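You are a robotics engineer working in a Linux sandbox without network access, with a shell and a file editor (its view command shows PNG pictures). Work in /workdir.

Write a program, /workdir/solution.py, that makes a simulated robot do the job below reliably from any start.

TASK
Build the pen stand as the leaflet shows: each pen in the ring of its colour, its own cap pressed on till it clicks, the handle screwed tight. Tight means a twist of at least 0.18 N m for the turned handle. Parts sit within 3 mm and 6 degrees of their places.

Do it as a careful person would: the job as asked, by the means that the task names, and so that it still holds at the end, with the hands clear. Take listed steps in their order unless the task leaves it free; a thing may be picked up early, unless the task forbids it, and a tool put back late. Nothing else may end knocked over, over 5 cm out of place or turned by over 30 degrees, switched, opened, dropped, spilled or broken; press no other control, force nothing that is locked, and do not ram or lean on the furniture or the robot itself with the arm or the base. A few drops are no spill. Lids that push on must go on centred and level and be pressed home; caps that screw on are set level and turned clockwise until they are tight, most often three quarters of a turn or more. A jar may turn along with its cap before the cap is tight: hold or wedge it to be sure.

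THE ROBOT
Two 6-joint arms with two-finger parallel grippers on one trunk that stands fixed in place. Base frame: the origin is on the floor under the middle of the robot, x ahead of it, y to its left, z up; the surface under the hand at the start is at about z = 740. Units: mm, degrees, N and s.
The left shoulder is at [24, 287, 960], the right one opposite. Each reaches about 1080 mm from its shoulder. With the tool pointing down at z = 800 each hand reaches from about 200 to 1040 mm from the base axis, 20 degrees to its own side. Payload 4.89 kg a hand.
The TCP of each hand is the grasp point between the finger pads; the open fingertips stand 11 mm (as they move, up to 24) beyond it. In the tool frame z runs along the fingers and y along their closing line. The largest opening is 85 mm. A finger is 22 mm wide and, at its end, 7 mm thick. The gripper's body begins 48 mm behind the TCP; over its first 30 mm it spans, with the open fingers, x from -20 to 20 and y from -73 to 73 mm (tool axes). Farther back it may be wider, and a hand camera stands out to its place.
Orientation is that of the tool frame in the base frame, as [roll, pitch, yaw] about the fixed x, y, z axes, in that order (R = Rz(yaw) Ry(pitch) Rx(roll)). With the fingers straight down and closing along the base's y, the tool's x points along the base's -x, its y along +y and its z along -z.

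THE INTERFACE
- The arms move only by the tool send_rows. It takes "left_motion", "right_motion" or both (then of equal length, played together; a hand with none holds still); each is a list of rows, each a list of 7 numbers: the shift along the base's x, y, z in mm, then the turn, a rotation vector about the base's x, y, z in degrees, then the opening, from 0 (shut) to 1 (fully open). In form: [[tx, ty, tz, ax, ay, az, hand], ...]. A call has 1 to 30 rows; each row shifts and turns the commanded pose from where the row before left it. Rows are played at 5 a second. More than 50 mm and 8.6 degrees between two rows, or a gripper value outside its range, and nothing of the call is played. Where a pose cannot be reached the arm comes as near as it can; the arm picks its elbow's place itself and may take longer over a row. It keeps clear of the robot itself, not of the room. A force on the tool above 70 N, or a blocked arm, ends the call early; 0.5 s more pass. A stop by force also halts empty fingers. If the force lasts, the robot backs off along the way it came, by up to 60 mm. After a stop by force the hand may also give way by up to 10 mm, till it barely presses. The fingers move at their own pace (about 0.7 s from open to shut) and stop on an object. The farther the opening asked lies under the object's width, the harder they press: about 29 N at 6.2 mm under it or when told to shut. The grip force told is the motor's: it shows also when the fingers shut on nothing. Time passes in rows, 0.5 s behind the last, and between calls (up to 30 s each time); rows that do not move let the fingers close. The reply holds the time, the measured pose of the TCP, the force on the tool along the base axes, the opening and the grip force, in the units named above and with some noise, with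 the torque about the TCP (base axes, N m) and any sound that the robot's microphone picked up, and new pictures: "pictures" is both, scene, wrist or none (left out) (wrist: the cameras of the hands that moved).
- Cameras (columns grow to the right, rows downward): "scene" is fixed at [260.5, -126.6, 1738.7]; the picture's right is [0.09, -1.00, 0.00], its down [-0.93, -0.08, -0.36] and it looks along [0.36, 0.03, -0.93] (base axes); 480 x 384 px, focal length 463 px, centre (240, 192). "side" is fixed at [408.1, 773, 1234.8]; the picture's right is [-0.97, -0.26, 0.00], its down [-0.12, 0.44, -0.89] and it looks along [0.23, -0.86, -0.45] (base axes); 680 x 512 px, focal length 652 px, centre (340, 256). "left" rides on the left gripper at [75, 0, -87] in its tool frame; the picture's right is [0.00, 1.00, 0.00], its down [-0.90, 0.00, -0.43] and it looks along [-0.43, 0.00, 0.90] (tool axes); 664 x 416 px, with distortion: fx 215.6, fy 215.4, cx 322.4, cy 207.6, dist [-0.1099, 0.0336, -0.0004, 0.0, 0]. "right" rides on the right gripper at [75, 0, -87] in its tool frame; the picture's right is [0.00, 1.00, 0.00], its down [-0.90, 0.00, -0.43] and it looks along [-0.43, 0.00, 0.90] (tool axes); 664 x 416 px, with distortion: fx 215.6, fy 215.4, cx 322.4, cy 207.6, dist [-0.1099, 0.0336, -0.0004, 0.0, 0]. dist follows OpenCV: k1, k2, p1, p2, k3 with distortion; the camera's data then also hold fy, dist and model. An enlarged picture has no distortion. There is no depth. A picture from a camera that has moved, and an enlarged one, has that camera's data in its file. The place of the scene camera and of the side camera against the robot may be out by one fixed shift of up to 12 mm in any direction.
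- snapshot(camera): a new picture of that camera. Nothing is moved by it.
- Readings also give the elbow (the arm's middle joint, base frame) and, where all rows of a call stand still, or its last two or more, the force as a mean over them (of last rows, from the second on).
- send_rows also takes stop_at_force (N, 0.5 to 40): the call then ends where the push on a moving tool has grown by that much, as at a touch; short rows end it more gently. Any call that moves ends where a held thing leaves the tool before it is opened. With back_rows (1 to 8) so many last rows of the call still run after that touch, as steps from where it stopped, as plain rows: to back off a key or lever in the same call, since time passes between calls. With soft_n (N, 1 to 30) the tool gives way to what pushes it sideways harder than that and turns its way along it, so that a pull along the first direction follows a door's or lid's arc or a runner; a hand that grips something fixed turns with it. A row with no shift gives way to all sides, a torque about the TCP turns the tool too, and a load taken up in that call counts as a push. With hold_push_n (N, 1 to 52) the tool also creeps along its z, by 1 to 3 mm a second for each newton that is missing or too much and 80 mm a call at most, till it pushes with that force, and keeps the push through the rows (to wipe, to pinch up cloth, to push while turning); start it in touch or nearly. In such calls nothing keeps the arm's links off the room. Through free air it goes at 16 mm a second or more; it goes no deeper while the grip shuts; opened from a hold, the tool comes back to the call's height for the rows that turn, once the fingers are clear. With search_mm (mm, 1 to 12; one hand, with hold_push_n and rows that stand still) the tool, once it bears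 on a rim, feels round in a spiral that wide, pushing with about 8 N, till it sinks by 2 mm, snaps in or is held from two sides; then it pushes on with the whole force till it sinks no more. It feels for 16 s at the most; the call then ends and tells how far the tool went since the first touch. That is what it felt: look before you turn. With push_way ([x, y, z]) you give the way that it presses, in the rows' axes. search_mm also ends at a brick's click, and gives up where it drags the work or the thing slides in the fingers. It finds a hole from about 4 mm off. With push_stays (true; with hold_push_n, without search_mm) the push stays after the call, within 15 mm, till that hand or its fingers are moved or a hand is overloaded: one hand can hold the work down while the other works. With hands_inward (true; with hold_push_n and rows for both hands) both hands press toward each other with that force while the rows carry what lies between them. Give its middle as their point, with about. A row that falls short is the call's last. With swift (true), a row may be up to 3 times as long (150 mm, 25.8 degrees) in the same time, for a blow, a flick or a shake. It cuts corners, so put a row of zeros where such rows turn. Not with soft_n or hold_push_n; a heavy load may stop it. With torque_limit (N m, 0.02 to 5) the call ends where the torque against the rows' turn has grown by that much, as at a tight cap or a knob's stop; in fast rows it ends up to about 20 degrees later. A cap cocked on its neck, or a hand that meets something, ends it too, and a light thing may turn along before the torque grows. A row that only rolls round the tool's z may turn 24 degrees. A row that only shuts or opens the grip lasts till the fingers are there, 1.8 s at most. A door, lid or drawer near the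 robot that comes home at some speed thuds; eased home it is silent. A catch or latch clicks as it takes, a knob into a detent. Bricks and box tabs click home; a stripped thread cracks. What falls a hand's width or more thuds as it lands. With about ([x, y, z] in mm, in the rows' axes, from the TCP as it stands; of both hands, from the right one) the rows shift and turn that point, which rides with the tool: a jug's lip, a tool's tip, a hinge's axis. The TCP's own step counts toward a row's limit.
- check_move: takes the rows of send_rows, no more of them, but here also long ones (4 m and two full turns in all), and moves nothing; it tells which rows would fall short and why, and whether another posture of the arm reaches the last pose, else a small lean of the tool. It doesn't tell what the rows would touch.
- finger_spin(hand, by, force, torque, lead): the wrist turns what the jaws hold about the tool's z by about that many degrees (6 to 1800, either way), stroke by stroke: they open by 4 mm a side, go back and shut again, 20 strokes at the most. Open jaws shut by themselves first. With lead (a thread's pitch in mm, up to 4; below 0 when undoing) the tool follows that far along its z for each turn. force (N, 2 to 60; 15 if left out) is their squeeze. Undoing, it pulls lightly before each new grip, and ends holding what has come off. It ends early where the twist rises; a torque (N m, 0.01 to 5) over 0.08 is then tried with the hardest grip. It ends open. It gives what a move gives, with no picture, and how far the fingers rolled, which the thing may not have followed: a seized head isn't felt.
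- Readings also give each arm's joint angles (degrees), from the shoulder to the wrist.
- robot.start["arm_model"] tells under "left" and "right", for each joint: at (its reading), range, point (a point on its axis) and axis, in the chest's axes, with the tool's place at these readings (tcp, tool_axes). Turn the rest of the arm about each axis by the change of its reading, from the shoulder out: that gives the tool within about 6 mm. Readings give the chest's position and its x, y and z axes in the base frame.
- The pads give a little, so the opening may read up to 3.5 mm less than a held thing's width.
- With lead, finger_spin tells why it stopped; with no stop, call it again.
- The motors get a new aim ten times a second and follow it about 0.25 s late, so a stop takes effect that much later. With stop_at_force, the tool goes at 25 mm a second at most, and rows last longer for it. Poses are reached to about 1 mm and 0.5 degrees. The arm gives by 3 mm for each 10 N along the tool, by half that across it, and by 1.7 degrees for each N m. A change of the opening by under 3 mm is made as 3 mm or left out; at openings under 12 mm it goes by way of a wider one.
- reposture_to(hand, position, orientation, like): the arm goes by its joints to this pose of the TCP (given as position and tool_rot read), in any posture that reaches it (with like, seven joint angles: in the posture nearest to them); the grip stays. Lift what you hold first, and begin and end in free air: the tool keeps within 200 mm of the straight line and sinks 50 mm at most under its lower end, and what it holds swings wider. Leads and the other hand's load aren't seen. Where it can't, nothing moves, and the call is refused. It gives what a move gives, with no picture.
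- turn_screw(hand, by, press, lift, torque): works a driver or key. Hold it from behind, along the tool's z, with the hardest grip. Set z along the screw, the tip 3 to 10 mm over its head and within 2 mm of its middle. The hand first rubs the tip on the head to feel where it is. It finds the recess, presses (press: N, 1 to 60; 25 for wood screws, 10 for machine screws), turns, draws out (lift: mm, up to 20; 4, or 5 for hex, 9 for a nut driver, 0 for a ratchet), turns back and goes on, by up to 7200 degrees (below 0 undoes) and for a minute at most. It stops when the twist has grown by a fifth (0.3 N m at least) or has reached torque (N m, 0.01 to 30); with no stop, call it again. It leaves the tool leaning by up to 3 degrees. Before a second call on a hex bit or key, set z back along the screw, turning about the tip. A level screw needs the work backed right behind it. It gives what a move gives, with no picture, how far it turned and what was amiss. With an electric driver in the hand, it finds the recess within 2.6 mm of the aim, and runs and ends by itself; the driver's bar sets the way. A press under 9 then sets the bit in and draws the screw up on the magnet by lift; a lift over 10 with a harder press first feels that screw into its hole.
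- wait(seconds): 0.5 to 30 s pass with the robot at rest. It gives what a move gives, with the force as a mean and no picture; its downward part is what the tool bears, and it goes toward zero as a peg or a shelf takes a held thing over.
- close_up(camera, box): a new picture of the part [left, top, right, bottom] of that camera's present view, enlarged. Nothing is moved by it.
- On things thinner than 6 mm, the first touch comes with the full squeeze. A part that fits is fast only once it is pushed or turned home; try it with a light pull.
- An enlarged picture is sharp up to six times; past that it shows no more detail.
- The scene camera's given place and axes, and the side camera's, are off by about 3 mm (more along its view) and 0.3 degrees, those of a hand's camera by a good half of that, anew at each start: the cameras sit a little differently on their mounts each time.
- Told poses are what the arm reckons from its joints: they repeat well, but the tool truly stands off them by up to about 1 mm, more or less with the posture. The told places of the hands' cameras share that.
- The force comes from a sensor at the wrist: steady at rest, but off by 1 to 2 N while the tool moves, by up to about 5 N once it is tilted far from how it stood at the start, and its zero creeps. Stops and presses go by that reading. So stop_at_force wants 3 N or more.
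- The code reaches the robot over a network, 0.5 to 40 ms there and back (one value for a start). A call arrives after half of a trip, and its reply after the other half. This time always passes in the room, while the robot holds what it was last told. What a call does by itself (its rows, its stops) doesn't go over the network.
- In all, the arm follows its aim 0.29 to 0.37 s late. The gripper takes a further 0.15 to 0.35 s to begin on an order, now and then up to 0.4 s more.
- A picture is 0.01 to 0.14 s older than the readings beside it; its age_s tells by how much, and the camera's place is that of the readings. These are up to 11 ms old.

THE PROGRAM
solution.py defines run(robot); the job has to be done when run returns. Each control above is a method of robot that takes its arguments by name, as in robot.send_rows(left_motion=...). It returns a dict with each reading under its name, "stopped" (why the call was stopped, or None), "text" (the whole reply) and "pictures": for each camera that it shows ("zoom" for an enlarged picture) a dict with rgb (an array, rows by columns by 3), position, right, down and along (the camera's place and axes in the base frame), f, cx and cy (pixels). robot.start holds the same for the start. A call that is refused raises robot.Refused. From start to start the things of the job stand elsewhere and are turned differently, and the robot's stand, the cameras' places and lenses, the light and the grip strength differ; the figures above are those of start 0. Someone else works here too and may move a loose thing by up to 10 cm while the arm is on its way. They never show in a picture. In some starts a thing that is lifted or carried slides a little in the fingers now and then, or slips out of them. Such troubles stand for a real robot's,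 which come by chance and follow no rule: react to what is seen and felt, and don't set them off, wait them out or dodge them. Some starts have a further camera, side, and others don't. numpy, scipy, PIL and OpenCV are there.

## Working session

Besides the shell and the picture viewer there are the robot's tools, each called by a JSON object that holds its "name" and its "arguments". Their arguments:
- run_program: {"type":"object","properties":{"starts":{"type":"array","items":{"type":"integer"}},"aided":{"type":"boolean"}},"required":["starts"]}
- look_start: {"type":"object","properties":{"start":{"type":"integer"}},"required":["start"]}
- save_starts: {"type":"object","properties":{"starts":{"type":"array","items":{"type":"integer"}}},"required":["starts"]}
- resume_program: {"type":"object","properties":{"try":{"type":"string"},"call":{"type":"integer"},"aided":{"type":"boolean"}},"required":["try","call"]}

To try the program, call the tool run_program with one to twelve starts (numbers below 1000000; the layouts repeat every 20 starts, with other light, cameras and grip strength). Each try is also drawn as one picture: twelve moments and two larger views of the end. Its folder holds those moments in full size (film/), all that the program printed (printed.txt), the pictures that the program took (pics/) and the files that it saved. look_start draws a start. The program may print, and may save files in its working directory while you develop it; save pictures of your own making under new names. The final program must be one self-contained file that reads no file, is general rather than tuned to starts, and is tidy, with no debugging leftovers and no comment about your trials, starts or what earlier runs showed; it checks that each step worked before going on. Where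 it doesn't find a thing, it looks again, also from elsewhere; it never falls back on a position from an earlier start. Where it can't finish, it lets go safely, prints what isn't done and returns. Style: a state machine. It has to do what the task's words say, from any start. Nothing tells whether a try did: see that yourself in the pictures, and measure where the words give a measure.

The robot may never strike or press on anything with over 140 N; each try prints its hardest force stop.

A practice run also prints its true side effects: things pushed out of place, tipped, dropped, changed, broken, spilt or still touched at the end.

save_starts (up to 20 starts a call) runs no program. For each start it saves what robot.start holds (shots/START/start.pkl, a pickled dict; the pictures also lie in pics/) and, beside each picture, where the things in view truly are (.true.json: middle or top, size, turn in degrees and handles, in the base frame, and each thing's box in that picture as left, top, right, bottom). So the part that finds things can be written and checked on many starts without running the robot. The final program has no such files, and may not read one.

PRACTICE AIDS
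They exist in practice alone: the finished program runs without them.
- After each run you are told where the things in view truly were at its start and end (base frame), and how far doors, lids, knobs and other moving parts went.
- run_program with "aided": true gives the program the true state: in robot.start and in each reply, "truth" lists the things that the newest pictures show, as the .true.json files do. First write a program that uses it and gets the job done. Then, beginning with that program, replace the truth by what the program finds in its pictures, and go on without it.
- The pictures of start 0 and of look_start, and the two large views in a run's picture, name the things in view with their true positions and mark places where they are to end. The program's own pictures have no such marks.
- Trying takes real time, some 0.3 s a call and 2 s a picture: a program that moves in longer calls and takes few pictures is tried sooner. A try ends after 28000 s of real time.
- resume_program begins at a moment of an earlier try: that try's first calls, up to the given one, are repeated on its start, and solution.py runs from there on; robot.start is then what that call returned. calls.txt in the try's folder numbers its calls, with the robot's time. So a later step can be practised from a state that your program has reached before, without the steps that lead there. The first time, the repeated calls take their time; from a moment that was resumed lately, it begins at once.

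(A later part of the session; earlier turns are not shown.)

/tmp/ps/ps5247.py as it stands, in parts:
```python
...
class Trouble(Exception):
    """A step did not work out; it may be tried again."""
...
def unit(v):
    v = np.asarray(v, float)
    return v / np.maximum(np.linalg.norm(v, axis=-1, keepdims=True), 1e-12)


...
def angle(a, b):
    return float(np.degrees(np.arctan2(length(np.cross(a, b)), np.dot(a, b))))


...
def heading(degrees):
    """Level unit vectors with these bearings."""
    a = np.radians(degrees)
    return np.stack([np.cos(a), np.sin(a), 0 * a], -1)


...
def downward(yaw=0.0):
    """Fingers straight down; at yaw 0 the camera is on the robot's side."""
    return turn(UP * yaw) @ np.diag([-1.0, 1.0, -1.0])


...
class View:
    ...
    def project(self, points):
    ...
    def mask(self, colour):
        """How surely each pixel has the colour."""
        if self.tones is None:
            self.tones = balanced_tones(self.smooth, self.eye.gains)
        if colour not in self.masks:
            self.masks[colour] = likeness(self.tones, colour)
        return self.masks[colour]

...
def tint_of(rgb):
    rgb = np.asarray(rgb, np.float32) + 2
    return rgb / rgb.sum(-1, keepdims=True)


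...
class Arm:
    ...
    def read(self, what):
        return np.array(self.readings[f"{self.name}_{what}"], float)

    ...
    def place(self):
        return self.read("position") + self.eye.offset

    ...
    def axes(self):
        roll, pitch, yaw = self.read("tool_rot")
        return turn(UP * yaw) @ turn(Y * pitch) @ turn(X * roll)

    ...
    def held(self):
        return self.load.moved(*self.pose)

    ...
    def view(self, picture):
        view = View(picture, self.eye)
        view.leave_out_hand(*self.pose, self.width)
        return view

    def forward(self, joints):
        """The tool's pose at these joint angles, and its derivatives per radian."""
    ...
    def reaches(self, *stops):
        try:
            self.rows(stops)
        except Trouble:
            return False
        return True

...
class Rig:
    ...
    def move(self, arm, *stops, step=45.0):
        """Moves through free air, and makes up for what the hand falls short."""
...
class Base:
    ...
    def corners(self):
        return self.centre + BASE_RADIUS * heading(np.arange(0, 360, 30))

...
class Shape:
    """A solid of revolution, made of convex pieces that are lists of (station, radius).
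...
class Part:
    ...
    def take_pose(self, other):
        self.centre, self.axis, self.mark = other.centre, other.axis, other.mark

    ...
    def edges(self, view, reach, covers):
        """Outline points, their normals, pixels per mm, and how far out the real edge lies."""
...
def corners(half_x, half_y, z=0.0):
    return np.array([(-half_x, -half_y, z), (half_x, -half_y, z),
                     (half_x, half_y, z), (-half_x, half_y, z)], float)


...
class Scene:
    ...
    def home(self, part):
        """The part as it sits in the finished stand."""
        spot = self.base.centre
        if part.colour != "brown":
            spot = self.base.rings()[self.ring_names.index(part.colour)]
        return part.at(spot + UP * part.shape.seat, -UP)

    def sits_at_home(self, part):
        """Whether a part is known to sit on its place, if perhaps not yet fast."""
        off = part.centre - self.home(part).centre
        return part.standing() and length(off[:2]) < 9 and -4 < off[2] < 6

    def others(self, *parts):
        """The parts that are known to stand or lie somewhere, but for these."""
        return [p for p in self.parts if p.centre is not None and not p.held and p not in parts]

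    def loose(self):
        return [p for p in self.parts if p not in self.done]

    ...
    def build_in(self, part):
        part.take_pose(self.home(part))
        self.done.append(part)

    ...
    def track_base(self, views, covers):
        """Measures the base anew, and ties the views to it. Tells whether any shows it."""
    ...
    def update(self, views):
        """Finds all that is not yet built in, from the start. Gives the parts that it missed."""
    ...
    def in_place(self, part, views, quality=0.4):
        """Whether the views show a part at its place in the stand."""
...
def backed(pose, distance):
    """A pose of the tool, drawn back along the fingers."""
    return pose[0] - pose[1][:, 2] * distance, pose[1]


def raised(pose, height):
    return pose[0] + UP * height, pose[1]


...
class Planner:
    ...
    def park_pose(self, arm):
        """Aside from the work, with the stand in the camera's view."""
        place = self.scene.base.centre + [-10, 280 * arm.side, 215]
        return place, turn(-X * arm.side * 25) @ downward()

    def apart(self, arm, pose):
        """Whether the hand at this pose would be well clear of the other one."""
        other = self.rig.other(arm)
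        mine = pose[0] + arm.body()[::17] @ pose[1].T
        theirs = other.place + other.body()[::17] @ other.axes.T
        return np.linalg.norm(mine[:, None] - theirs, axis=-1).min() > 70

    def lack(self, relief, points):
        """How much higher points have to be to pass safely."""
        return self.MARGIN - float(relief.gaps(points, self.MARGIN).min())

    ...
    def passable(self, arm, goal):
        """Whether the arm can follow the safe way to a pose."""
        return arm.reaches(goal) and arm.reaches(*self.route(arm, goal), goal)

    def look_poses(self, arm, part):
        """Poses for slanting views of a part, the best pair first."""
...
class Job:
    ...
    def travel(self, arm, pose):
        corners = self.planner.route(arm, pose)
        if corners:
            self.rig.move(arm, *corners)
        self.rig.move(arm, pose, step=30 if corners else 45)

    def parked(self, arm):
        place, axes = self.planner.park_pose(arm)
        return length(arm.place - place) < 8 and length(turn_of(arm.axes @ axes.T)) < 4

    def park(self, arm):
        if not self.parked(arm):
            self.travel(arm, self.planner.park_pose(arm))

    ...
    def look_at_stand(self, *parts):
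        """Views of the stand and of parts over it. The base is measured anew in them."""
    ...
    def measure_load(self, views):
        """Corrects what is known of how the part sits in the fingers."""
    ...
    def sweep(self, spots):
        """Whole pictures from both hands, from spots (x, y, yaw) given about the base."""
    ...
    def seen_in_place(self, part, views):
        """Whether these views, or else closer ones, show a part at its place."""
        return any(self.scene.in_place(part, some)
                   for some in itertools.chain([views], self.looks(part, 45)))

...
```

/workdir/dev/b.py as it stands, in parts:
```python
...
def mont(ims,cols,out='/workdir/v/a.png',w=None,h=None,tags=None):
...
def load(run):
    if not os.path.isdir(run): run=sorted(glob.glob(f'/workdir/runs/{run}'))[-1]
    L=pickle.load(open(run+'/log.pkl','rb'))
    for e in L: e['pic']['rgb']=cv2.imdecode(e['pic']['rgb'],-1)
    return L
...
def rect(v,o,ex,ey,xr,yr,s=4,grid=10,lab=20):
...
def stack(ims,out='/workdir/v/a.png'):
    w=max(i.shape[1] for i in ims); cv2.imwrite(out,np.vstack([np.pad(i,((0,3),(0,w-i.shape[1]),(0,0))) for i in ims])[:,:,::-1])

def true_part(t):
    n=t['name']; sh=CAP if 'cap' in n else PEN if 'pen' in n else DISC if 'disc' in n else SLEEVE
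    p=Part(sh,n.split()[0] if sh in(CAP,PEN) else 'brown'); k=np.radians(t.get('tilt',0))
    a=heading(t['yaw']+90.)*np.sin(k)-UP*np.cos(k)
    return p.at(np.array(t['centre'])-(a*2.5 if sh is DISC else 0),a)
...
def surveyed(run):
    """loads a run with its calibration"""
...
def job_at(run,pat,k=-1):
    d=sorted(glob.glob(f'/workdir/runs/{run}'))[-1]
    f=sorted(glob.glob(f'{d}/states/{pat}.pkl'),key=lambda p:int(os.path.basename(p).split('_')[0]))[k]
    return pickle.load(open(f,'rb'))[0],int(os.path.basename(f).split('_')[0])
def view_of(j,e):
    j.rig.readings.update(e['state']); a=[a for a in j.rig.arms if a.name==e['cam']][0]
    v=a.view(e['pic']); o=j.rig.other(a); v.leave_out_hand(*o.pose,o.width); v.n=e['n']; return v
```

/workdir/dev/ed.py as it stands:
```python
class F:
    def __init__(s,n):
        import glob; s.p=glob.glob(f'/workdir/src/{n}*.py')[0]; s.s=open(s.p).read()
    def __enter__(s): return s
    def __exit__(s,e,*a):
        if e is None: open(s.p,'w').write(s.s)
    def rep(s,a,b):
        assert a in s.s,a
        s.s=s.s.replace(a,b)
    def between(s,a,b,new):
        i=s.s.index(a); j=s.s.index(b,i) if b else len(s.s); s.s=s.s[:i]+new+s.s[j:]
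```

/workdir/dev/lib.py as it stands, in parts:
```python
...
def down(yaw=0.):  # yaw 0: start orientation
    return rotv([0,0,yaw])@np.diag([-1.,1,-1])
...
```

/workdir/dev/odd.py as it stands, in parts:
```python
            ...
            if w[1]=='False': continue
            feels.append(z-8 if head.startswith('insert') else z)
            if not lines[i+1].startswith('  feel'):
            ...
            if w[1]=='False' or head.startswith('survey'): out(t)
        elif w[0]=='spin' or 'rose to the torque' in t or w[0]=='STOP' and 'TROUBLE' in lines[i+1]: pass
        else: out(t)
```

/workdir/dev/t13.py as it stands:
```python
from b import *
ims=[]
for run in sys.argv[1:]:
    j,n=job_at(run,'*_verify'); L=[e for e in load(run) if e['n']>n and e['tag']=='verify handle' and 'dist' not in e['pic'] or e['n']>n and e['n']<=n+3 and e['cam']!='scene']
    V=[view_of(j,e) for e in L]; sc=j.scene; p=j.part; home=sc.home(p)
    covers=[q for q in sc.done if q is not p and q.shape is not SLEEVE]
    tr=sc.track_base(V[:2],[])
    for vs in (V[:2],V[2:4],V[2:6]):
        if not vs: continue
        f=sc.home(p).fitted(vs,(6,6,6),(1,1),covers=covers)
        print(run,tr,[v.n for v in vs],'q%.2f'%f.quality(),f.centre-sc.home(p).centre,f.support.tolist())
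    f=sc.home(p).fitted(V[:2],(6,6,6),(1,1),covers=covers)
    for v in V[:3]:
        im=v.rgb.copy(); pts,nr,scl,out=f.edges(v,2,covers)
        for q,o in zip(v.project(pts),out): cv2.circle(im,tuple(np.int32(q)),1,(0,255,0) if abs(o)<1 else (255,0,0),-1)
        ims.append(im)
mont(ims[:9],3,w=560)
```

View /workdir/v/a.png

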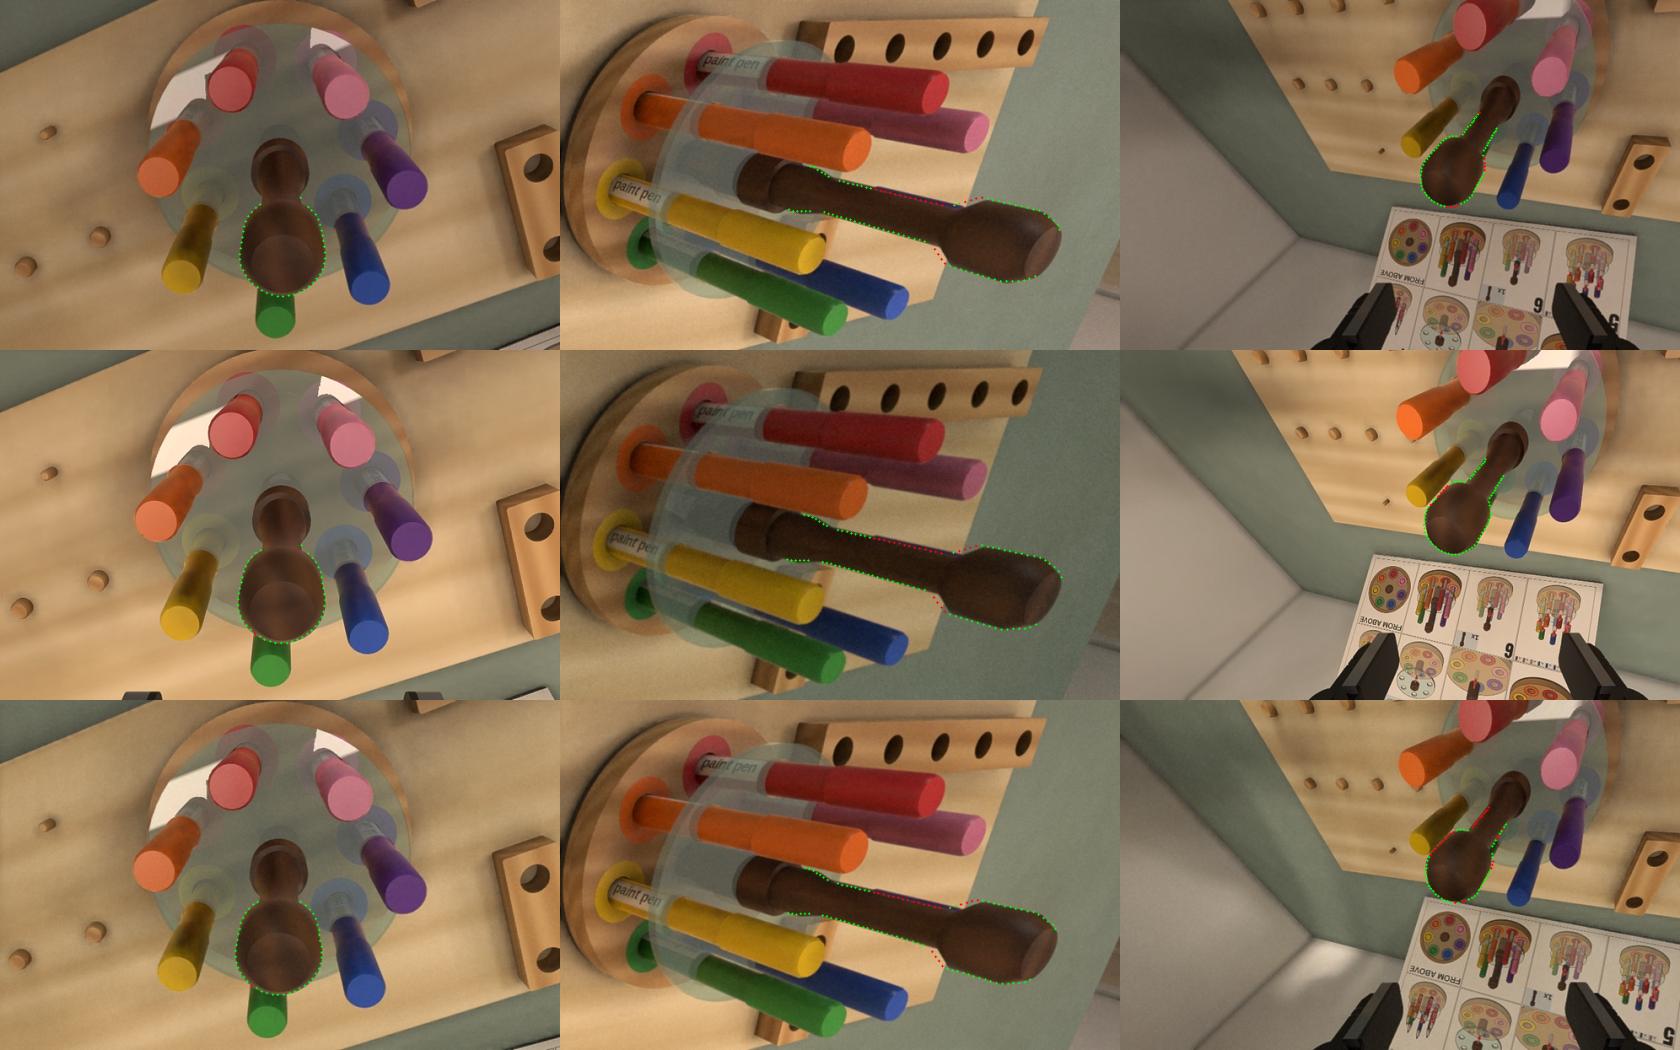

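```bash
cd /workdir/dev; cat > t14.py <<'E'
from b import *
ims=[]
for run in sys.argv[1:]:
    j,n=job_at(run,'*_insert'); L=[e for e in load(run) if e['n']>n and e['tag'] in('insert handle','verify handle') and e['cam']=='right' and 'dist' not in e['pic']]
    k,m=job_at(run,'*_verify'); sc=k.scene
    e=[e for e in L if e['tag']=='verify handle'][0]; v=view_of(k,e); sc.track_base([v],[])
    c=sc.base.centre; w=unit(c+UP*120-v.place); side=unit(np.cross(w,UP))
    im=rect(v,c,UP,side,(40,190),(-22,22),s=8,grid=5,lab=10)
    h=sc.home(k.part)
    for p in h.shape.painted:
        for s in(1,-1): cv2.polylines(im,[np.int32([((118-a-40)*8,(22-s*r)*8) for a,r in p])],False,(0,255,0),1)
    ims.append(im); print(run,angle(w,-UP))
    j2,n2=job_at(run,'*_hand_over'); es=[e for e in load(run) if e['tag']=='hand_over handle']; vs=[view_of(j2,e) for e in es]
    j2.rig.readings.update(es[0]['state']); j2.measure_load(vs); h=j2.arm.held()
    for v in vs[:2]:
        w=unit(h.centre-v.place); side=unit(np.cross(w,h.axis)); im=rect(v,h.centre+h.axis*118,-h.axis,side,(40,190),(-22,22),s=8,grid=5,lab=10)
        for p in h.shape.painted:
            for s in(1,-1): cv2.polylines(im,[np.int32([((118-a-40)*8,(22-s*r)*8) for a,r in p])],False,(0,255,0),1)
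        print('  ',angle(w,h.axis)); ims.append(im)
stack(ims)
E
python t14.py 022_start17
```

```text
022_start17 61.9363947707094
   115.31781031654067
   19.763711901314494
```

View /workdir/v/a.png

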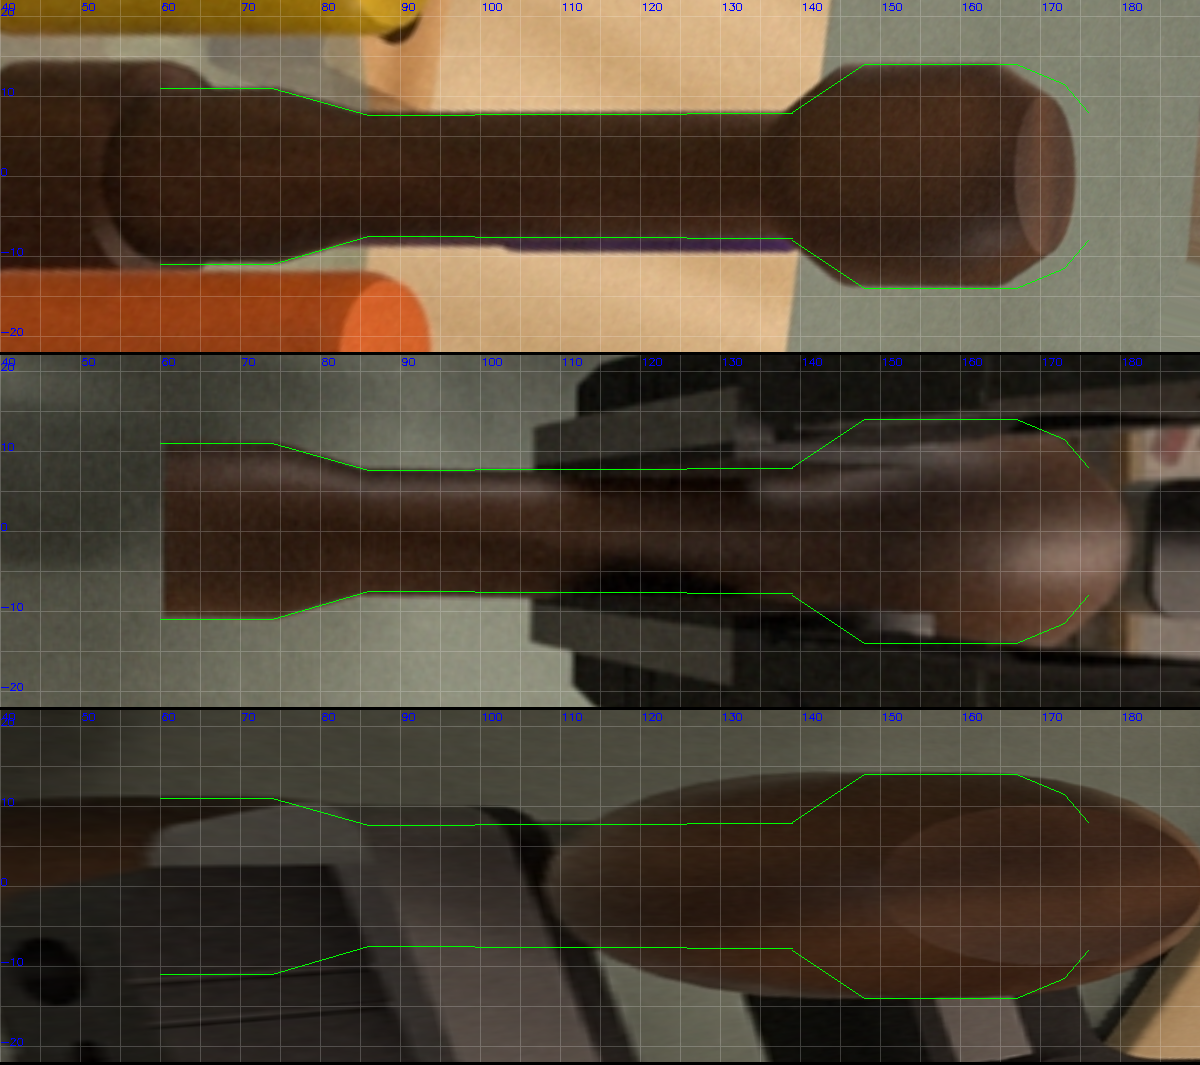

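```bash
cd /workdir/dev; python - <<'E'
from ed import F
with F(45) as f:
    f.between('HANDLE = Shape(','NIB = ','''HANDLE = Shape("handle", [[(-55, 10), (-49, 14), (-31.5, 14), (-24.5, 8)],
                          [(-24.5, 7.9), (29, 7.9)], [(29, 7.9), (41, 11), (55, 11)]], [],
               seat=115, entry=ROD_TOP, hold=0, grip=-29, width=27.3)
''')
E
python t13.py 022_start17 022_start18 022_start19 022_start10 022_start12 022_start14 022_start16 021_start1 021_start3 021_start5; sed -i 's/118/115/g' t14.py; python t14.py 022_start18
```

```text
022_start17 True [603, 604] q0.89 [-0.2   0.22 -0.2 ] [[45, 45], [76, 91]]
022_start17 True [606, 608] q0.93 [-0.77  0.42  0.51] [[68, 69], [56, 65]]
022_start17 True [606, 608, 612] q0.88 [-0.59  0.35  0.39] [[68, 69], [57, 65], [49, 63]]
022_start18 True [619, 620] q0.98 [-0.18  0.43 -0.33] [[44, 46], [87, 88]]
022_start18 True [622, 624] q0.94 [-0.72  0.98  1.14] [[62, 68], [62, 64]]
022_start18 True [622, 624, 628] q0.96 [-0.3   1.02  0.63] [[62, 68], [63, 64], [68, 68]]
022_start19 True [785, 786] q0.88 [-0.23 -0.32  0.11] [[43, 45], [76, 91]]
022_start19 True [788, 790] q0.95 [-0.85 -0.23  1.06] [[68, 71], [59, 63]]
022_start19 True [788, 790] q0.95 [-0.85 -0.23  1.06] [[68, 71], [59, 63]]
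022_start10 True [603, 604] q0.99 [ 0.06 -0.73  0.7 ] [[43, 44], [92, 92]]
022_start12 True [611, 612] q0.97 [-0.36 -0.36  0.03] [[44, 45], [88, 91]]
022_start14 True [596, 597] q1.00 [ 0.53  0.21 -0.02] [[45, 45], [92, 92]]
022_start16 True [575, 576] q1.00 [-0.05  0.11 -0.12] [[44, 44], [92, 92]]
021_start1 True [644, 645] q1.00 [ 0.34 -0.39 -0.32] [[23, 23], [52, 52]]
021_start3 False [579, 580] q0.98 [ 1.62 -0.32 -0.9 ] [[23, 25], [63, 63]]
021_start5 True [594, 595] q1.00 [ 0.15 -0.47 -0.51] [[25, 25], [52, 52]]
022_start18 62.02657221407075
   52.60318747150269
   20.183225786227055
```

View /workdir/v/a.png

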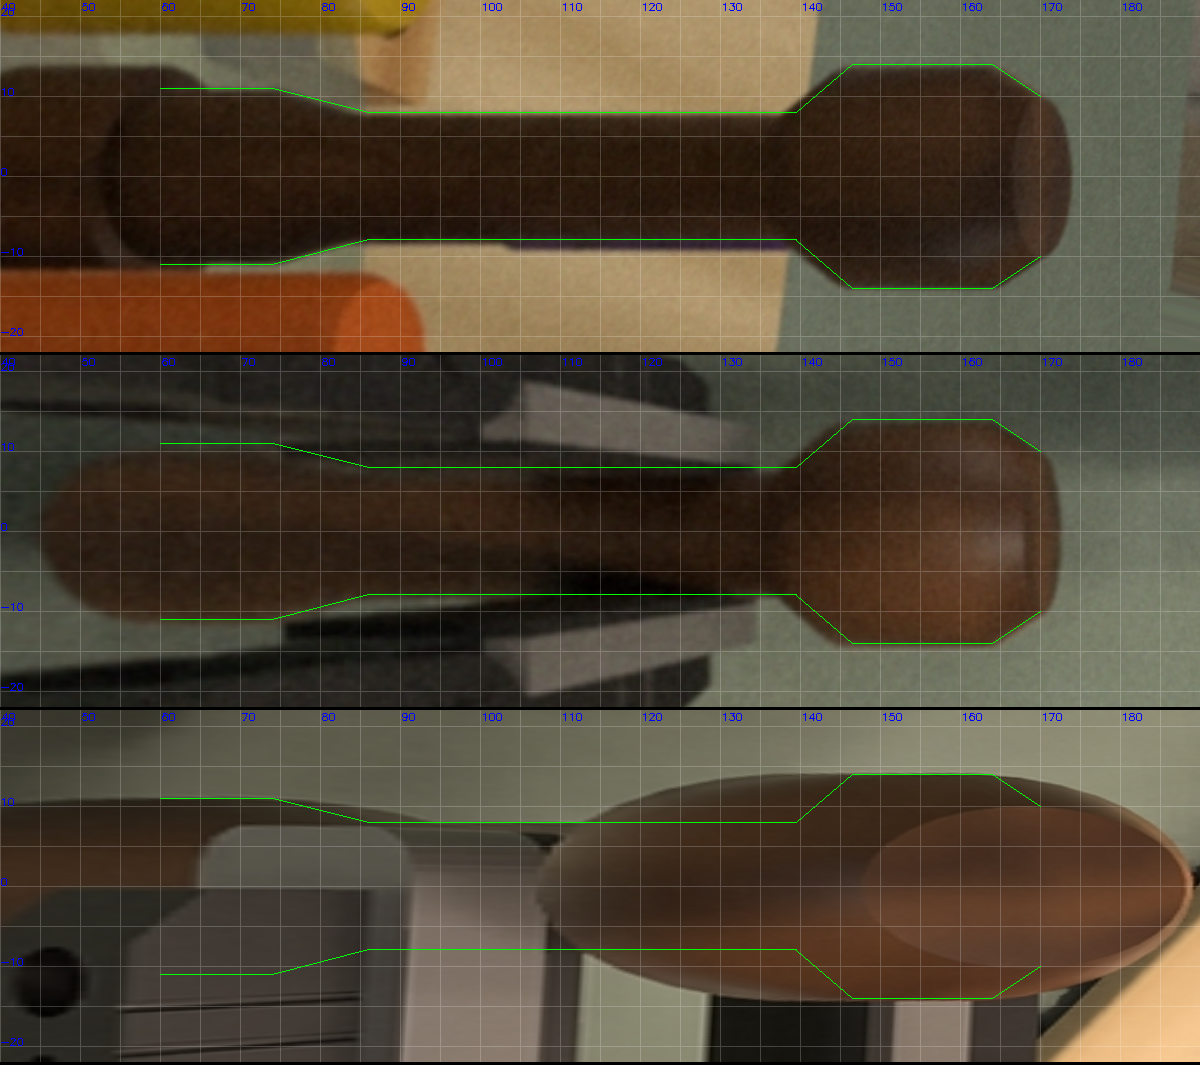

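```bash
cd /workdir/dev; cat > e1.py <<'E'
from ed import F
with F(10) as f:
    f.rep('''WORK_HALF = (345.0, 600.0)  # how far from the base parts are looked for
''','''TABLE_HALF = (402.0, 670.0)
WORK_HALF = (345.0, 600.0)  # how far from the base parts are looked for
''')
    f.rep('''FULL_WIDTH = 85.0
''','''FULL_WIDTH = 85.0
WRIST_ROOM = 80.0  # how far the middles of the wrist's joints keep from a wall
''')
with F(30) as f:
    f.rep('''        self.load = None  # the part that it holds, in the tool's axes
''','''        self.load = None  # the part that it holds, in the tool's axes
        self.walls = []   # for each, a point on it and the direction into it
''')
    f.rep('''        """The tool's pose at these joint angles, and its derivatives per radian."""''',
          '''        """The tool's pose at these joint angles, its derivatives, and the wrist's joints."""''')
    f.rep('''        return tcp + self.readings["chest position"], axes @ model["tool_axes"].T, slopes
''','''        chest = self.readings["chest position"]
        return tcp + chest, axes @ model["tool_axes"].T, slopes, point[3:] + chest

    def room(self, wrist):
        """How far the wrist's joints are from the nearest wall."""
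        return min((np.min((point - wrist) @ way) for point, way in self.walls), default=np.inf)
''')
    f.rep('''        low[2] += 6
''','''        low[2] += 6
        least = min(WRIST_ROOM, self.room(self.forward(joints)[3]) - 2)
''')
    f.rep("now, now_axes, slopes = self.forward(joints)","now, now_axes, slopes, wrist = self.forward(joints)")
    f.rep('''            if np.any(joints[active] < low) or np.any(joints[active] > high):
''','''            if np.any((joints[active] < low) | (joints[active] > high)) or self.room(wrist) < least:
''')
with F(50) as f:
    f.rep('''"""What is known of the table: the base, the tray, the leaflet and the parts."""''','''"""What is known of the table and of the base, the tray, the leaflet and the parts on it."""''')
    f.rep('''        self.tray = None
        self.leaflet = None
''','''        self.table = None
        self.tray = None
        self.leaflet = None
''')
    f.rep('''        self.done = []
''','''        self.done = []
        self.seated = set()  # the parts that were let go on their seats
''')
    f.rep('''        self.done.append(part)
''','''        self.done.append(part)
        self.seated.add(part)
''')
    f.between('''    def find_tray(''','''    def find_leaflet''','''    def walls(self):
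        """Walls may rise at the table's far edge and sides, or else just beyond the work place."""
        pose, (depth, width) = self.table, TABLE_HALF
        if pose is None:
            pose, (depth, width) = [*self.base.centre, 0], np.add(WORK_HALF, 40)
        ways = heading(pose[3] + np.array([0, 90, -90]))
        return list(zip(pose[:3] + ways * np.array([[depth], [width], [width]]), ways))

    def find_table(self, views):
        tints = [tint_of(view.smooth / view.eye.gains) for view in views]
        images = [np.clip((tint[..., 1] - tint[..., 0]) * 20, -0.5, 0.5) for tint in tints]
        guess = [*self.base.centre[:2], self.level(TABLE_LEVEL), 0]
        pose, contrasts = fit_sides(views, images, sides_of(*TABLE_HALF)[:3], guess,
                                    (140, 140, 0, 10), 20)
        self.table = pose if np.all(contrasts[:2] > 0.1) else None

    def find_tray(self, views):
        images = [view.mask("wood") for view in views]
        guess = [*self.base.centre[:2], self.level(TRAY_LEVEL), 0]
        pose, contrasts = fit_sides(views, images, sides_of(*TRAY_HALF), guess,
                                    (140, 110, 0, 14), 14, True)
        self.tray = pose if np.sum(contrasts > 0.15) >= 3 else None

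''')
    f.rep('''def fit_sides(''','''def sides_of(half_x, half_y):
    """The right, far, left and near side of a rectangle."""
    box = corners(half_x, half_y)
    return list(zip(box, np.roll(box, -1, 0), (-Y, X, Y, -X)))


def fit_sides(''')
    f.rep('''        if self.tray is None:
            self.find_tray(views)
''','''        if self.table is None:
            self.find_table(views)
        if self.tray is None:
            self.find_tray(views)
''')
    f.rep('''        return [part for part in self.parts if part.centre is None]
''','''        missed = [part for part in self.parts if part.centre is None]
        for part in self.seated.intersection(missed):
            part.take_pose(self.home(part))
        return missed
''')
with F(60) as f:
    f.between('''    def route(self''','''    def look_poses(''','''    def cleared(self, arm, pose):
        """A pose, raised as far as it takes to be safe there."""
        relief = self.scene.relief(pose[0], 330, 4.0, self.scene.others())
        return raised(pose, max(self.lack(relief, pose[0] + arm.body() @ pose[1].T), 0))

    def route(self, arm, goal):
        """The corners of a safe way to a pose: up, across and down. None if it is out of reach."""
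        if not arm.reaches(goal):
            return None
        start, body = arm.pose, arm.body()
        poses = [start] + arm.way(start, goal, arm.read("joint angles"), 12)[0]
        relief = self.scene.relief([start[0], goal[0]], 330, 4.0, self.scene.others())
        lacks = [(self.lack(relief, place + body @ axes.T), place[2]) for place, axes in poses]
        level = max((lack + z for lack, z in lacks if lack > 0), default=0)
        turns = [raised(pose, level - pose[0][2]) for pose in (start, goal)
                 if level > pose[0][2] + 1]
        return turns if arm.reaches(*turns, goal) else None

''')
    f.rep('''if self.apart(arm, pose) and arm.reaches(pose):''','''if self.apart(arm, pose) and arm.reaches(raised(pose, 110), pose):''')
with F(70) as f:
    f.rep('''        self.seated = set()     # the parts that were let go on their seats
''','')
    f.between('''    def travel(''','''    def parked(''','''    def travel(self, arm, pose, detour=True):
        """Goes to a pose by a safe way, if need be by way of the parking place."""
        turns = self.planner.route(arm, pose)
        if turns is not None:
            if turns:
                self.rig.move(arm, *turns)
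            self.rig.move(arm, pose, step=30 if turns else 45)
        elif detour:
            self.travel(arm, self.planner.park_pose(arm), False)
            self.travel(arm, pose, False)
        else:
            raise Trouble(f"the {arm.name} arm has no way to {np.rint(pose[0])}")

    def draw_back(self, arm, distance):
        """Draws the hand back along its fingers, or else upwards, or else towards the robot."""
        poses = [backed(arm.pose, distance), raised(arm.pose, distance)]
        poses += [(place - X * distance / 2, axes) for place, axes in poses]
        pose = next(filter(arm.reaches, poses), None)
        if pose is not None:
            self.rig.move(arm, pose, step=15)

''')
    f.rep("self.planner.passable(self.arm, pose):","self.planner.route(self.arm, pose) is not None:")
    f.rep('''        self.rig.move(arm, backed(arm.pose, 38), step=15)''','''        self.draw_back(arm, 38)''')
    f.rep('''                self.rig.move(arm, backed(arm.pose, 45), step=15)''','''                self.draw_back(arm, 45)''')
    f.rep('''                pose = self.scene.base.centre + [x, y * arm.side, 170], downward(yaw * arm.side)
                if arm.reaches(pose):
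''','''                place = self.scene.base.centre + [x, y * arm.side, 170]
                pose = self.planner.cleared(arm, (place, downward(yaw * arm.side)))
                if self.planner.route(arm, pose) is not None:
''')
    f.between('''        self.park(self.arm)
        self.look_at_stand()
        views = []''','''        self.crowded = True
        return self.choose''','''        scene, views = self.scene, []
        self.park(self.arm)
        self.look_at_stand()
        for spots in (((-150, 190, -90), (90, 190, -90), (60, 140, 0), (60, 320, 0)),
                      ((-110, 400, 0), (-120, 60, 0), (90, 40, 0), (90, 400, -90))):
            views += self.sweep(spots)
            missed = scene.update(views)
            for arm in self.rig.arms:
                arm.walls = scene.walls()
            if not missed:
                break
        for part in scene.loose():
            if part in scene.seated and scene.sits_at_home(part):
                scene.build_in(part)
''')
    f.rep('''        self.seated.add(self.part)
''','')
    f.between('''        views = self.look_at_stand()
        unseen =''','''        self.park(self.arm)
        print(f"fitted, but''','''        views, (*_, caps, unseen) = self.look_at_stand(), self.scene.steps
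        if self.scene.in_place(unseen[0], views):
            unseen = [cap for cap in caps if not self.seen_in_place(cap, views)]
''')
    f.rep('''{', '.join(unseen)}" if unseen''','''{', '.join(map(str, unseen))}" if unseen''')
E
python e1.py; cat > t12.py <<'E'
from b import *
import time
for run in sorted(glob.glob('/workdir/runs/02[12]_*')):
    L,sc,S,st=surveyed(run); V=[e['v'] for e in L if e['tag'].startswith('survey') and 'dist' in e['pic']][:10]
    t=time.time()
    import b; fs=b.fit_sides
    def g(*a,**k):
        global r; r=fs(*a,**k); return r
    b.fit_sides=g; sc.find_table(V); b.fit_sides=fs
    print(S,r[0]-[*sc.base.centre,0],r[1],'%.1f'%(time.time()-t))
E
python t12.py
```

```text
1 [ 40.    2.5 -36.    0.5] [0.14 0.05 0.05] 0.6
3 [ 41.25  -3.75 -36.     0.  ] [0.05 0.06 0.2 ] 0.6
4 [ 41.25  -3.75 -36.     0.25] [0.05 0.06 0.16] 0.6
5 [ 42.5   0.  -36.    0. ] [0.11 0.06 0.22] 0.6
6 [ 42.5    0.   -36.     0.25] [0.11 0.05 0.18] 0.6
7 [ 42.5   -1.25 -36.     0.  ] [0.08 0.05 0.19] 0.6
8 [ 43.75  -5.   -36.     0.75] [0.07 0.04 0.19] 0.6
9 [ 42.5   -1.25 -36.     0.  ] [0.1  0.05 0.17] 0.6
10 [ 42.5   -1.25 -36.     0.  ] [0.1  0.05 0.17] 0.6
11 [ 40.     3.75 -36.     0.  ] [0.13 0.07 0.06] 0.6
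12 [ 37.5   0.  -36.    0. ] [0.12 0.04 0.22] 0.6
13 [ 38.75   2.5  -36.    -0.25] [0.14 0.04 0.09] 0.6
14 [ 46.25   1.25 -36.    -0.5 ] [0.12 0.09 0.12] 0.6
15 [ 45.    -2.5  -36.     0.25] [0.09 0.05 0.19] 0.6
16 [ 46.25  -1.25 -36.     0.75] [0.1  0.05 0.18] 0.6
17 [ 38.75   2.5  -36.    -0.5 ] [0.14 0.05 0.09] 0.5
18 [ 41.25  -3.75 -36.     0.  ] [0.08 0.07 0.16] 0.5
19 [ 40.     1.25 -36.     0.  ] [0.13 0.04 0.13] 0.6
```

```bash
cd /workdir; python dev/odd.py '022*' | cut -c1-190 | grep -v "base not tracked\|in_place False .* cap err \[-1"
```

```text
== 022_start10
insert red pen #137 | load True q0.83 d [-0.3,0.4,-2.1] 1deg before err [-0.4,-0.2,0.6] 0deg after err [-0.0,0.2,2.7] 1deg
   .. | feel 4.7
   .. | feel 4.3
insert yellow pen #184 | feel 4.9
   .. | feel 4.5
   .. | feel 6.4
   .. | feel 4.0
pick pink cap SHIFT #273 | shift [-1.3,0.7,0.0] cost 8.3 open 48.4 tilt 0
   .. | feel 4.2
insert red cap #342 | feel 4.1
insert orange cap #377 | feel 4.5
pick yellow cap #396 | shift [0.2,-0.1,0.0] cost 8.2 open 22.2 tilt 0
   .. | feel 1.5
hand_over yellow cap #402 | load True q0.85 d [1.3,0.5,-3.3] 0deg before err [-0.7,1.9,-3.2] 91deg after err [-0.1,0.4,0.1] 91deg  hollow [-9.0,0.0]
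insert yellow cap #413 | feel 4.5
insert green cap #449 | feel 4.3
insert blue cap #484 | feel 4.5
insert purple cap #518 | feel 4.2
   .. | feel 7.1
== 022_start11
insert red pen #122 | feel 4.5
   .. | feel 5.4
   .. | feel 4.3
   .. | feel 4.3
   .. | feel 15.0 15.2 14.8 3.6
insert orange cap #344 | feel 4.4
inspect green cap #393 | TROUBLE the right arm was stopped: stopped in row 11 (right hand): the arm was blocked; the commanded pose is now the measured one
recover green cap #397 | TROUBLE the right arm was stopped: stopped in row 3 (right hand): the arm was blocked (forearm on something outside); the commanded pose is now the measured one
recover green cap #399 | TROUBLE the right arm was stopped: stopped in row 3 (right hand): the arm was blocked (forearm on something outside); the commanded pose is now the measured one
recover green cap #401 | TROUBLE the right arm was stopped: stopped in row 3 (right hand): the arm was blocked (forearm on something outside); the commanded pose is now the measured one
recover green cap #403 | TROUBLE the right arm was stopped: stopped in row 3 (right hand): the arm was blocked (forearm on something outside); the commanded pose is now the measured one
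recover green cap #405 | TROUBLE the right arm was stopped: stopped in row 3 (right hand): the arm was blocked; the commanded pose is now the measured one
give_up green cap #407 | STOP send_rows stopped in row 3 (right hand): the arm was blocked (forearm on something outside); the commanded pose is now the measured one
== 022_start12
survey #29 | update missing | pink cap:err [4.1,-0.6,3.5] 172deg
insert red pen #124 | feel 4.4
   .. | feel 4.3
   .. | feel 4.4
insert orange cap #353 | feel 4.2
   .. | feel 4.2
   .. | feel 4.0
inspect pink cap #515 | study False 2 err [0.1,0.2,0.6] 0deg  hollow [1.1,-1.1]
   .. | study False 3 err [0.3,0.3,0.6] 0deg  hollow [0.9,-0.2]
   .. | study False 4 err [0.4,0.1,0.6] 0deg  hollow [1.1,-0.2]
pick pink cap #525 | shift None cost 0.3 open 29.2 tilt 0
   .. | feel 4.0
pick handle #571 | shift None cost 14.7 open 27.4 tilt 25
pick handle #577 | shift None cost 14.7 open 27.4 tilt 25
hand_over handle #582 | load True q0.84 d [-3.5,0.4,-5.6] 2deg before  after
   .. | feel 5.5
== 022_start13
insert red pen #125 | feel 5.0
insert orange pen #148 | feel 14.9 17.0 17.0 17.0 5.2
insert yellow pen #182 | feel 4.6
   .. | feel 4.4
   .. | feel 4.9
   .. | feel 5.1
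   .. | feel 4.5
insert red cap #312 | feel 4.2
inspect orange cap #326 | TROUBLE the right arm was stopped: stopped in row 7 (right hand): the arm was blocked; the commanded pose is now the measured one
recover orange cap #330 | TROUBLE the right arm was stopped: stopped in row 3 (right hand): the arm was blocked (forearm on something outside); the commanded pose is now the measured one
recover orange cap #332 | TROUBLE the right arm was stopped: stopped in row 3 (right hand): the arm was blocked (forearm on something outside); the commanded pose is now the measured one
recover orange cap #334 | TROUBLE the right arm was stopped: stopped in row 3 (right hand): the arm was blocked (forearm on something outside); the commanded pose is now the measured one
recover orange cap #336 | TROUBLE the right arm was stopped: stopped in row 2 (right hand): the arm was blocked; the commanded pose is now the measured one
recover orange cap #338 | TROUBLE the right arm was stopped: stopped in row 3 (right hand): the arm was blocked; the commanded pose is now the measured one
give_up orange cap #340 | STOP send_rows stopped in row 3 (right hand): the arm was blocked; the commanded pose is now the measured one
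== 022_start14
pick red cap SHIFT #258 | shift [-0.6,-0.4,0.0] cost 6.0 open 52.4 tilt 15
insert red cap #317 | feel 4.0
insert yellow cap #385 | feel 4.4
inspect blue cap #434 | study False 2 err [0.9,-0.9,1.2] 1deg  hollow [-9.0,-9.0]
insert blue cap #457 | feel 4.3
hand_over purple cap #481 | TROUBLE the right arm cannot reach [ 921. -159.  914.]
hand_over purple cap #482 | TROUBLE the right arm cannot reach [ 920. -159.  914.]
hand_over purple cap #483 | TROUBLE the right arm cannot reach [ 920. -159.  914.]
   .. | feel 5.1
== 022_start15
survey #27 | update missing | sleeve:err [2.2,-1.7,4.4] 7deg
insert orange pen #155 | feel 4.2
insert red cap #307 | feel 4.5
inspect green cap #391 | TROUBLE the right arm was stopped: stopped in row 11 (right hand): the arm was blocked (forearm on something outside); the commanded pose is now the measured one
recover green cap #395 | TROUBLE the right arm was stopped: stopped in row 3 (right hand): the arm was blocked; the commanded pose is now the measured one
recover green cap #397 | TROUBLE the right arm was stopped: stopped in row 3 (right hand): the arm was blocked (forearm on something outside); the commanded pose is now the measured one
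recover green cap #399 | TROUBLE the right arm was stopped: stopped in row 3 (right hand): the arm was blocked (forearm on something outside); the commanded pose is now the measured one
recover green cap #401 | TROUBLE the right arm was stopped: stopped in row 3 (right hand): the arm was blocked (forearm on something outside); the commanded pose is now the measured one
recover green cap #403 | TROUBLE the right arm was stopped: stopped in row 3 (right hand): the arm was blocked (forearm on something outside); the commanded pose is now the measured one
give_up green cap #405 | STOP send_rows stopped in row 4 (right hand): the arm was blocked (forearm on something outside); the commanded pose is now the measured one
== 022_start16
verify disc #99 | mark -0.7 clar 3.5
insert orange pen #151 | feel 13.4 1.6
insert red cap #306 | feel 4.1
inspect blue cap #426 | study False 2 err [-0.8,-0.4,1.5] 1deg  hollow [-9.0,-9.0]
hand_over blue cap #439 | load True q0.89 d [3.6,0.6,-1.1] 1deg before err [0.2,-2.1,-2.8] 2deg after err [0.8,-0.6,0.7] 2deg  hollow [-9.0,-0.0]
   .. | feel 6.2
== 022_start17
verify disc #95 | mark -1.4 clar 7.0
insert red pen #138 | feel 4.4
   .. | feel 4.0
   .. | feel 4.2
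   .. | feel 4.1
pick purple cap #494 | shift None cost 1.4 open 29.2 tilt 0
insert purple cap #516 | feel 4.0
insert pink cap #551 | feel 4.1
hand_over handle #575 | load True q0.87 d [0.6,0.5,-4.4] 1deg before  after
   .. | feel 6.2
verify handle #601 | in_place False handle
   .. | in_place False handle
   .. | in_place False handle
   .. | in_place False handle
   .. | TROUBLE the handle is not seen in its place
recover handle #612 | TROUBLE the left arm cannot reach [714.  -1. 959.]
recover handle #613 | TROUBLE the left arm cannot reach [714.  -1. 959.]
recover handle #614 | TROUBLE the left arm cannot reach [714.  -1. 959.]
recover handle #615 | TROUBLE the left arm cannot reach [714.  -1. 959.]
recover handle #616 | TROUBLE the left arm cannot reach [714.  -1. 959.]
== 022_start18
pick red pen #128 | shift None cost 0.7 open 28.0 tilt 0
pick red pen #136 | shift None cost 0.7 open 28.0 tilt 0
insert red pen #142 | feel 4.1
insert orange cap #320 | feel 4.4
pick green cap #375 | feel 1.8
inspect pink cap #494 | study False 2 err [0.2,0.5,0.8] 3deg  hollow [-9.0,-9.0]
hand_over pink cap #507 | load True q0.70 d [-7.5,-1.9,-1.1] 1deg before err [-0.3,-0.8,0.4] 4deg after err [-2.1,-5.3,6.5] 4deg  hollow [-9.0,0.0]
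insert pink cap #517 | load True q0.88 d [-1.6,0.2,7.2] 2deg before err [-2.0,0.9,9.0] 1deg after err [-0.3,1.2,1.8] 2deg
   .. | feel 4.9
pick red cap SHIFT #536 | shift [1.4,-0.3,0.0] cost 16.8 open 45.4 tilt 15
insert red cap #568 | feel 4.4
   .. | feel 5.3
verify handle #617 | in_place False handle
   .. | in_place False handle
   .. | in_place False handle
   .. | in_place False handle
   .. | TROUBLE the handle is not seen in its place
survey #631 | update missing handle |
   .. | update missing handle |
   .. | TROUBLE the left arm was stopped: stopped in row 2 (left hand): the force on the tool passed its limit at 99 N (the readings are from after the stop); the commanded pose 
   .. | TROUBLE the right arm was stopped: stopped in row 2 (right hand): the force on the tool passed its limit at 75 N (the readings are from after the stop); the commanded pos
   .. | in_place False handle
   .. | in_place False handle
   .. | in_place False handle
   .. | in_place False handle
== 022_start19
insert sleeve #61 | HEARD  thud
   .. | TROUBLE the right arm was stopped: stopped in row 3 (right hand): the held thing left the tool; the commanded pose is now the measured one
hand_over sleeve #97 | load True q0.65 d [-5.1,1.1,-0.0] 1deg before err [-0.6,0.6,0.1] 73deg after err [-1.7,4.2,3.7] 72deg
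insert sleeve #108 | load True q0.84 d [-0.4,0.1,4.1] 1deg before err [-0.8,0.1,5.6] 2deg after err [-0.4,0.2,1.6] 3deg
insert red pen #185 | feel 4.3
insert yellow pen #232 | feel 4.2
   .. | feel 4.1
   .. | feel 4.2
   .. | feel 4.3
insert red cap #362 | feel 4.0
insert orange cap #396 | feel 4.3
insert yellow cap #431 | feel 4.2
inspect green cap #445 | study False 2 err [-0.5,1.0,0.2] 3deg  hollow [-9.0,-9.0]
   .. | feel 4.5
pick purple cap #525 | TROUBLE the right arm was stopped: stopped in row 4 (right hand): the held thing left the tool; the commanded pose is now the measured one
insert pink cap #577 | feel 4.1
pick purple cap SHIFT #596 | feel 8.6
   .. | TROUBLE the fingers met something on their way to the purple cap
pick purple cap SHIFT #631 | feel 9.2
   .. | TROUBLE the fingers met something on their way to the purple cap
pick purple cap SHIFT #666 | feel 9.6
   .. | TROUBLE the fingers met something on their way to the purple cap
insert purple cap #733 | feel 4.1
hand_over handle #757 | load True q0.68 d [1.0,0.6,-4.8] 1deg before  after
   .. | feel 6.1
verify handle #783 | in_place False handle
   .. | in_place False handle
   .. | in_place False handle
   .. | in_place False handle
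   .. | TROUBLE the handle is not seen in its place
survey #797 | update missing handle |
   .. | update missing handle |
   .. | TROUBLE the left hand did not get to [658.   1. 938.]
   .. | TROUBLE the right arm was stopped: stopped in row 10 (right hand): the force on the tool passed its limit at 86 N (the readings are from after the stop); the commanded po
   .. | TROUBLE the left hand did not get to [658.   1. 938.]
   .. | TROUBLE the right arm was stopped: stopped in row 8 (right hand): the force on the tool passed its limit at 80 N (the readings are from after the stop); the commanded pos
   .. | TROUBLE the left arm was stopped: stopped in row 2 (left hand): the force on the tool passed its limit at 76 N (the readings are from after the stop); the commanded pose 
```

```bash
cd /workdir/dev; sed -i "s/feels.append(z-8/feels.append(z-10/; s/        elif w\[0\]=='spin' or/        elif t=='base not tracked' or w[0]=='spin' or/" odd.py; python - <<'E'
from ed import F
with F(50) as f: f.rep("np.all(contrasts[:2] > 0.1)","np.all(contrasts > 0.02)")
E
cat >> b.py <<'E'
def true_of(e,p):
    for t in e['truth'].values():
        if any(k in t['name'] for k in('pen','disc','sleeve')) and str(true_part(t))==str(p): return true_part(t)
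def dots(v,p,covers=(),im=None,reach=2):
    im=v.rgb.copy() if im is None else im; pts,nr,scl,out=p.edges(v,reach,covers)
    for q,o in zip(v.project(pts),out): cv2.circle(im,tuple(np.int32(q)),2,(0,255,0) if abs(o)<1 else (255,0,0),-1)
    return im
E
cat > t15.py <<'E'
from b import *
ims=[]
for run,n in(('022_start18',507),('022_start19',97)):
    j,n=job_at(run,f'{n}_hand_over'); es=[e for e in load(run) if e['n']>n and e['tag'].startswith('hand_over')][:2]; vs=[view_of(j,e) for e in es]
    g=j.arm.held(); j.measure_load(vs); h=j.arm.held()
    for v in vs: ims.append(dots(v,g))
    for v in vs: ims.append(dots(v,h))
for run,tag,k in(('022_start12','inspect pink cap',0),('022_start12','inspect pink cap',1),('022_start12','pick handle',0),('022_start19','pick purple cap',1)):
    ims.append([e for e in load(run) if e['tag']==tag][k]['pic']['rgb'])
mont(ims,4,w=440)
E
python t15.py; sed -n '/^pick purple cap #525/,/^hand_over purple/p' ../runs/022_start19/dev.txt | cut -c1-150
```

```text
pick purple cap #525 t864 r706
  shift [0.0,-0.3,0.0] cost 4.9 open 25.2 tilt 10
  STOP send_rows stopped in row 4 (right hand): the held thing left the tool; the commanded pose is now the measured one
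  TROUBLE the right arm was stopped: stopped in row 4 (right hand): the held thing left the tool; the commanded pose is now the measured one
recover purple cap #531 t876 r712
survey  #535 t884 r715
  update missing |
inspect pink cap #557 t911 r739
  study True 2 err [1.0,1.4,0.5] 1deg  hollow [-9.0,-1.1]
pick pink cap #561 t920 r743
  shift [-0.8,-0.1,0.0] cost 0.0 open 29.2 tilt 0
hand_over pink cap #566 t929 r748
  load True q0.98 d [1.1,0.0,-0.3] 2deg before err [-0.9,-0.8,-0.4] 1deg after err [-0.9,-0.3,0.7] 1deg  hollow [-9.0,-0.3]
insert pink cap #577 t951 r762
  load True q0.91 d [0.1,0.1,-0.6] 1deg before err [-0.3,0.3,-0.1] 0deg after err [-0.5,0.4,0.5] 1deg 
  feel True [-0.1,-0.9,12.1] F [-0.6,0.2,1.1]
press pink cap #584 t963 r772
  HEARD  snap
verify pink cap #588 t969 r777
inspect purple cap SHIFT #591 t970 r782
  study True 2 err [0.2,0.9,0.5] 1deg  hollow [6.8,-0.1]
pick purple cap SHIFT #596 t986 r791
  shift [-0.2,0.1,0.0] cost 2.5 open 25.2 tilt 0
  feel True [0.8,0.5,8.6] F [-0.3,2.1,-0.9]
  TROUBLE the fingers met something on their way to the purple cap
recover purple cap SHIFT #600 t995 r796
survey  SHIFT #604 t1003 r800
  update missing |
inspect purple cap SHIFT #626 t1031 r826
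  study True 2 err [-0.0,0.9,0.5] 0deg  hollow [6.0,0.1]
pick purple cap SHIFT #631 t1048 r834
  shift [0.1,0.1,0.0] cost 2.5 open 25.2 tilt 0
  feel True [0.2,0.5,9.2] F [0.1,1.2,-0.9]
  TROUBLE the fingers met something on their way to the purple cap
recover purple cap SHIFT #635 t1058 r839
survey  SHIFT #639 t1066 r842
  update missing |
inspect purple cap SHIFT #661 t1093 r865
  study True 2 err [-0.0,0.9,0.5] 0deg  hollow [7.0,0.0]
pick purple cap SHIFT #666 t1110 r874
  shift [0.1,-0.0,0.0] cost 2.5 open 25.2 tilt 0
  feel True [-0.0,0.2,9.6] F [-0.4,2.2,-1.0]
  TROUBLE the fingers met something on their way to the purple cap
recover purple cap SHIFT #670 t1119 r878
survey  SHIFT #674 t1127 r882
  update missing |
inspect purple cap SHIFT #696 t1154 r904
  study True 2 err [0.0,1.0,0.5] 0deg  hollow [6.6,0.1]
pick purple cap SHIFT #701 t1170 r912
  shift [-0.1,-0.0,0.0] cost 2.5 open 25.2 tilt 0
set_aside purple cap SHIFT #707 t1183 r919
  feel True [0.4,-0.2,4.1] F [0.1,1.0,-0.4]
inspect purple cap #712 t1192 r925
  study True 2 err [-0.7,1.3,0.5] 0deg  hollow [7.7,-0.5]
pick purple cap #717 t1202 r931
  shift [0.5,-1.4,0.0] cost 0.2 open 29.2 tilt 0
hand_over purple cap #723 t1214 r936
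```

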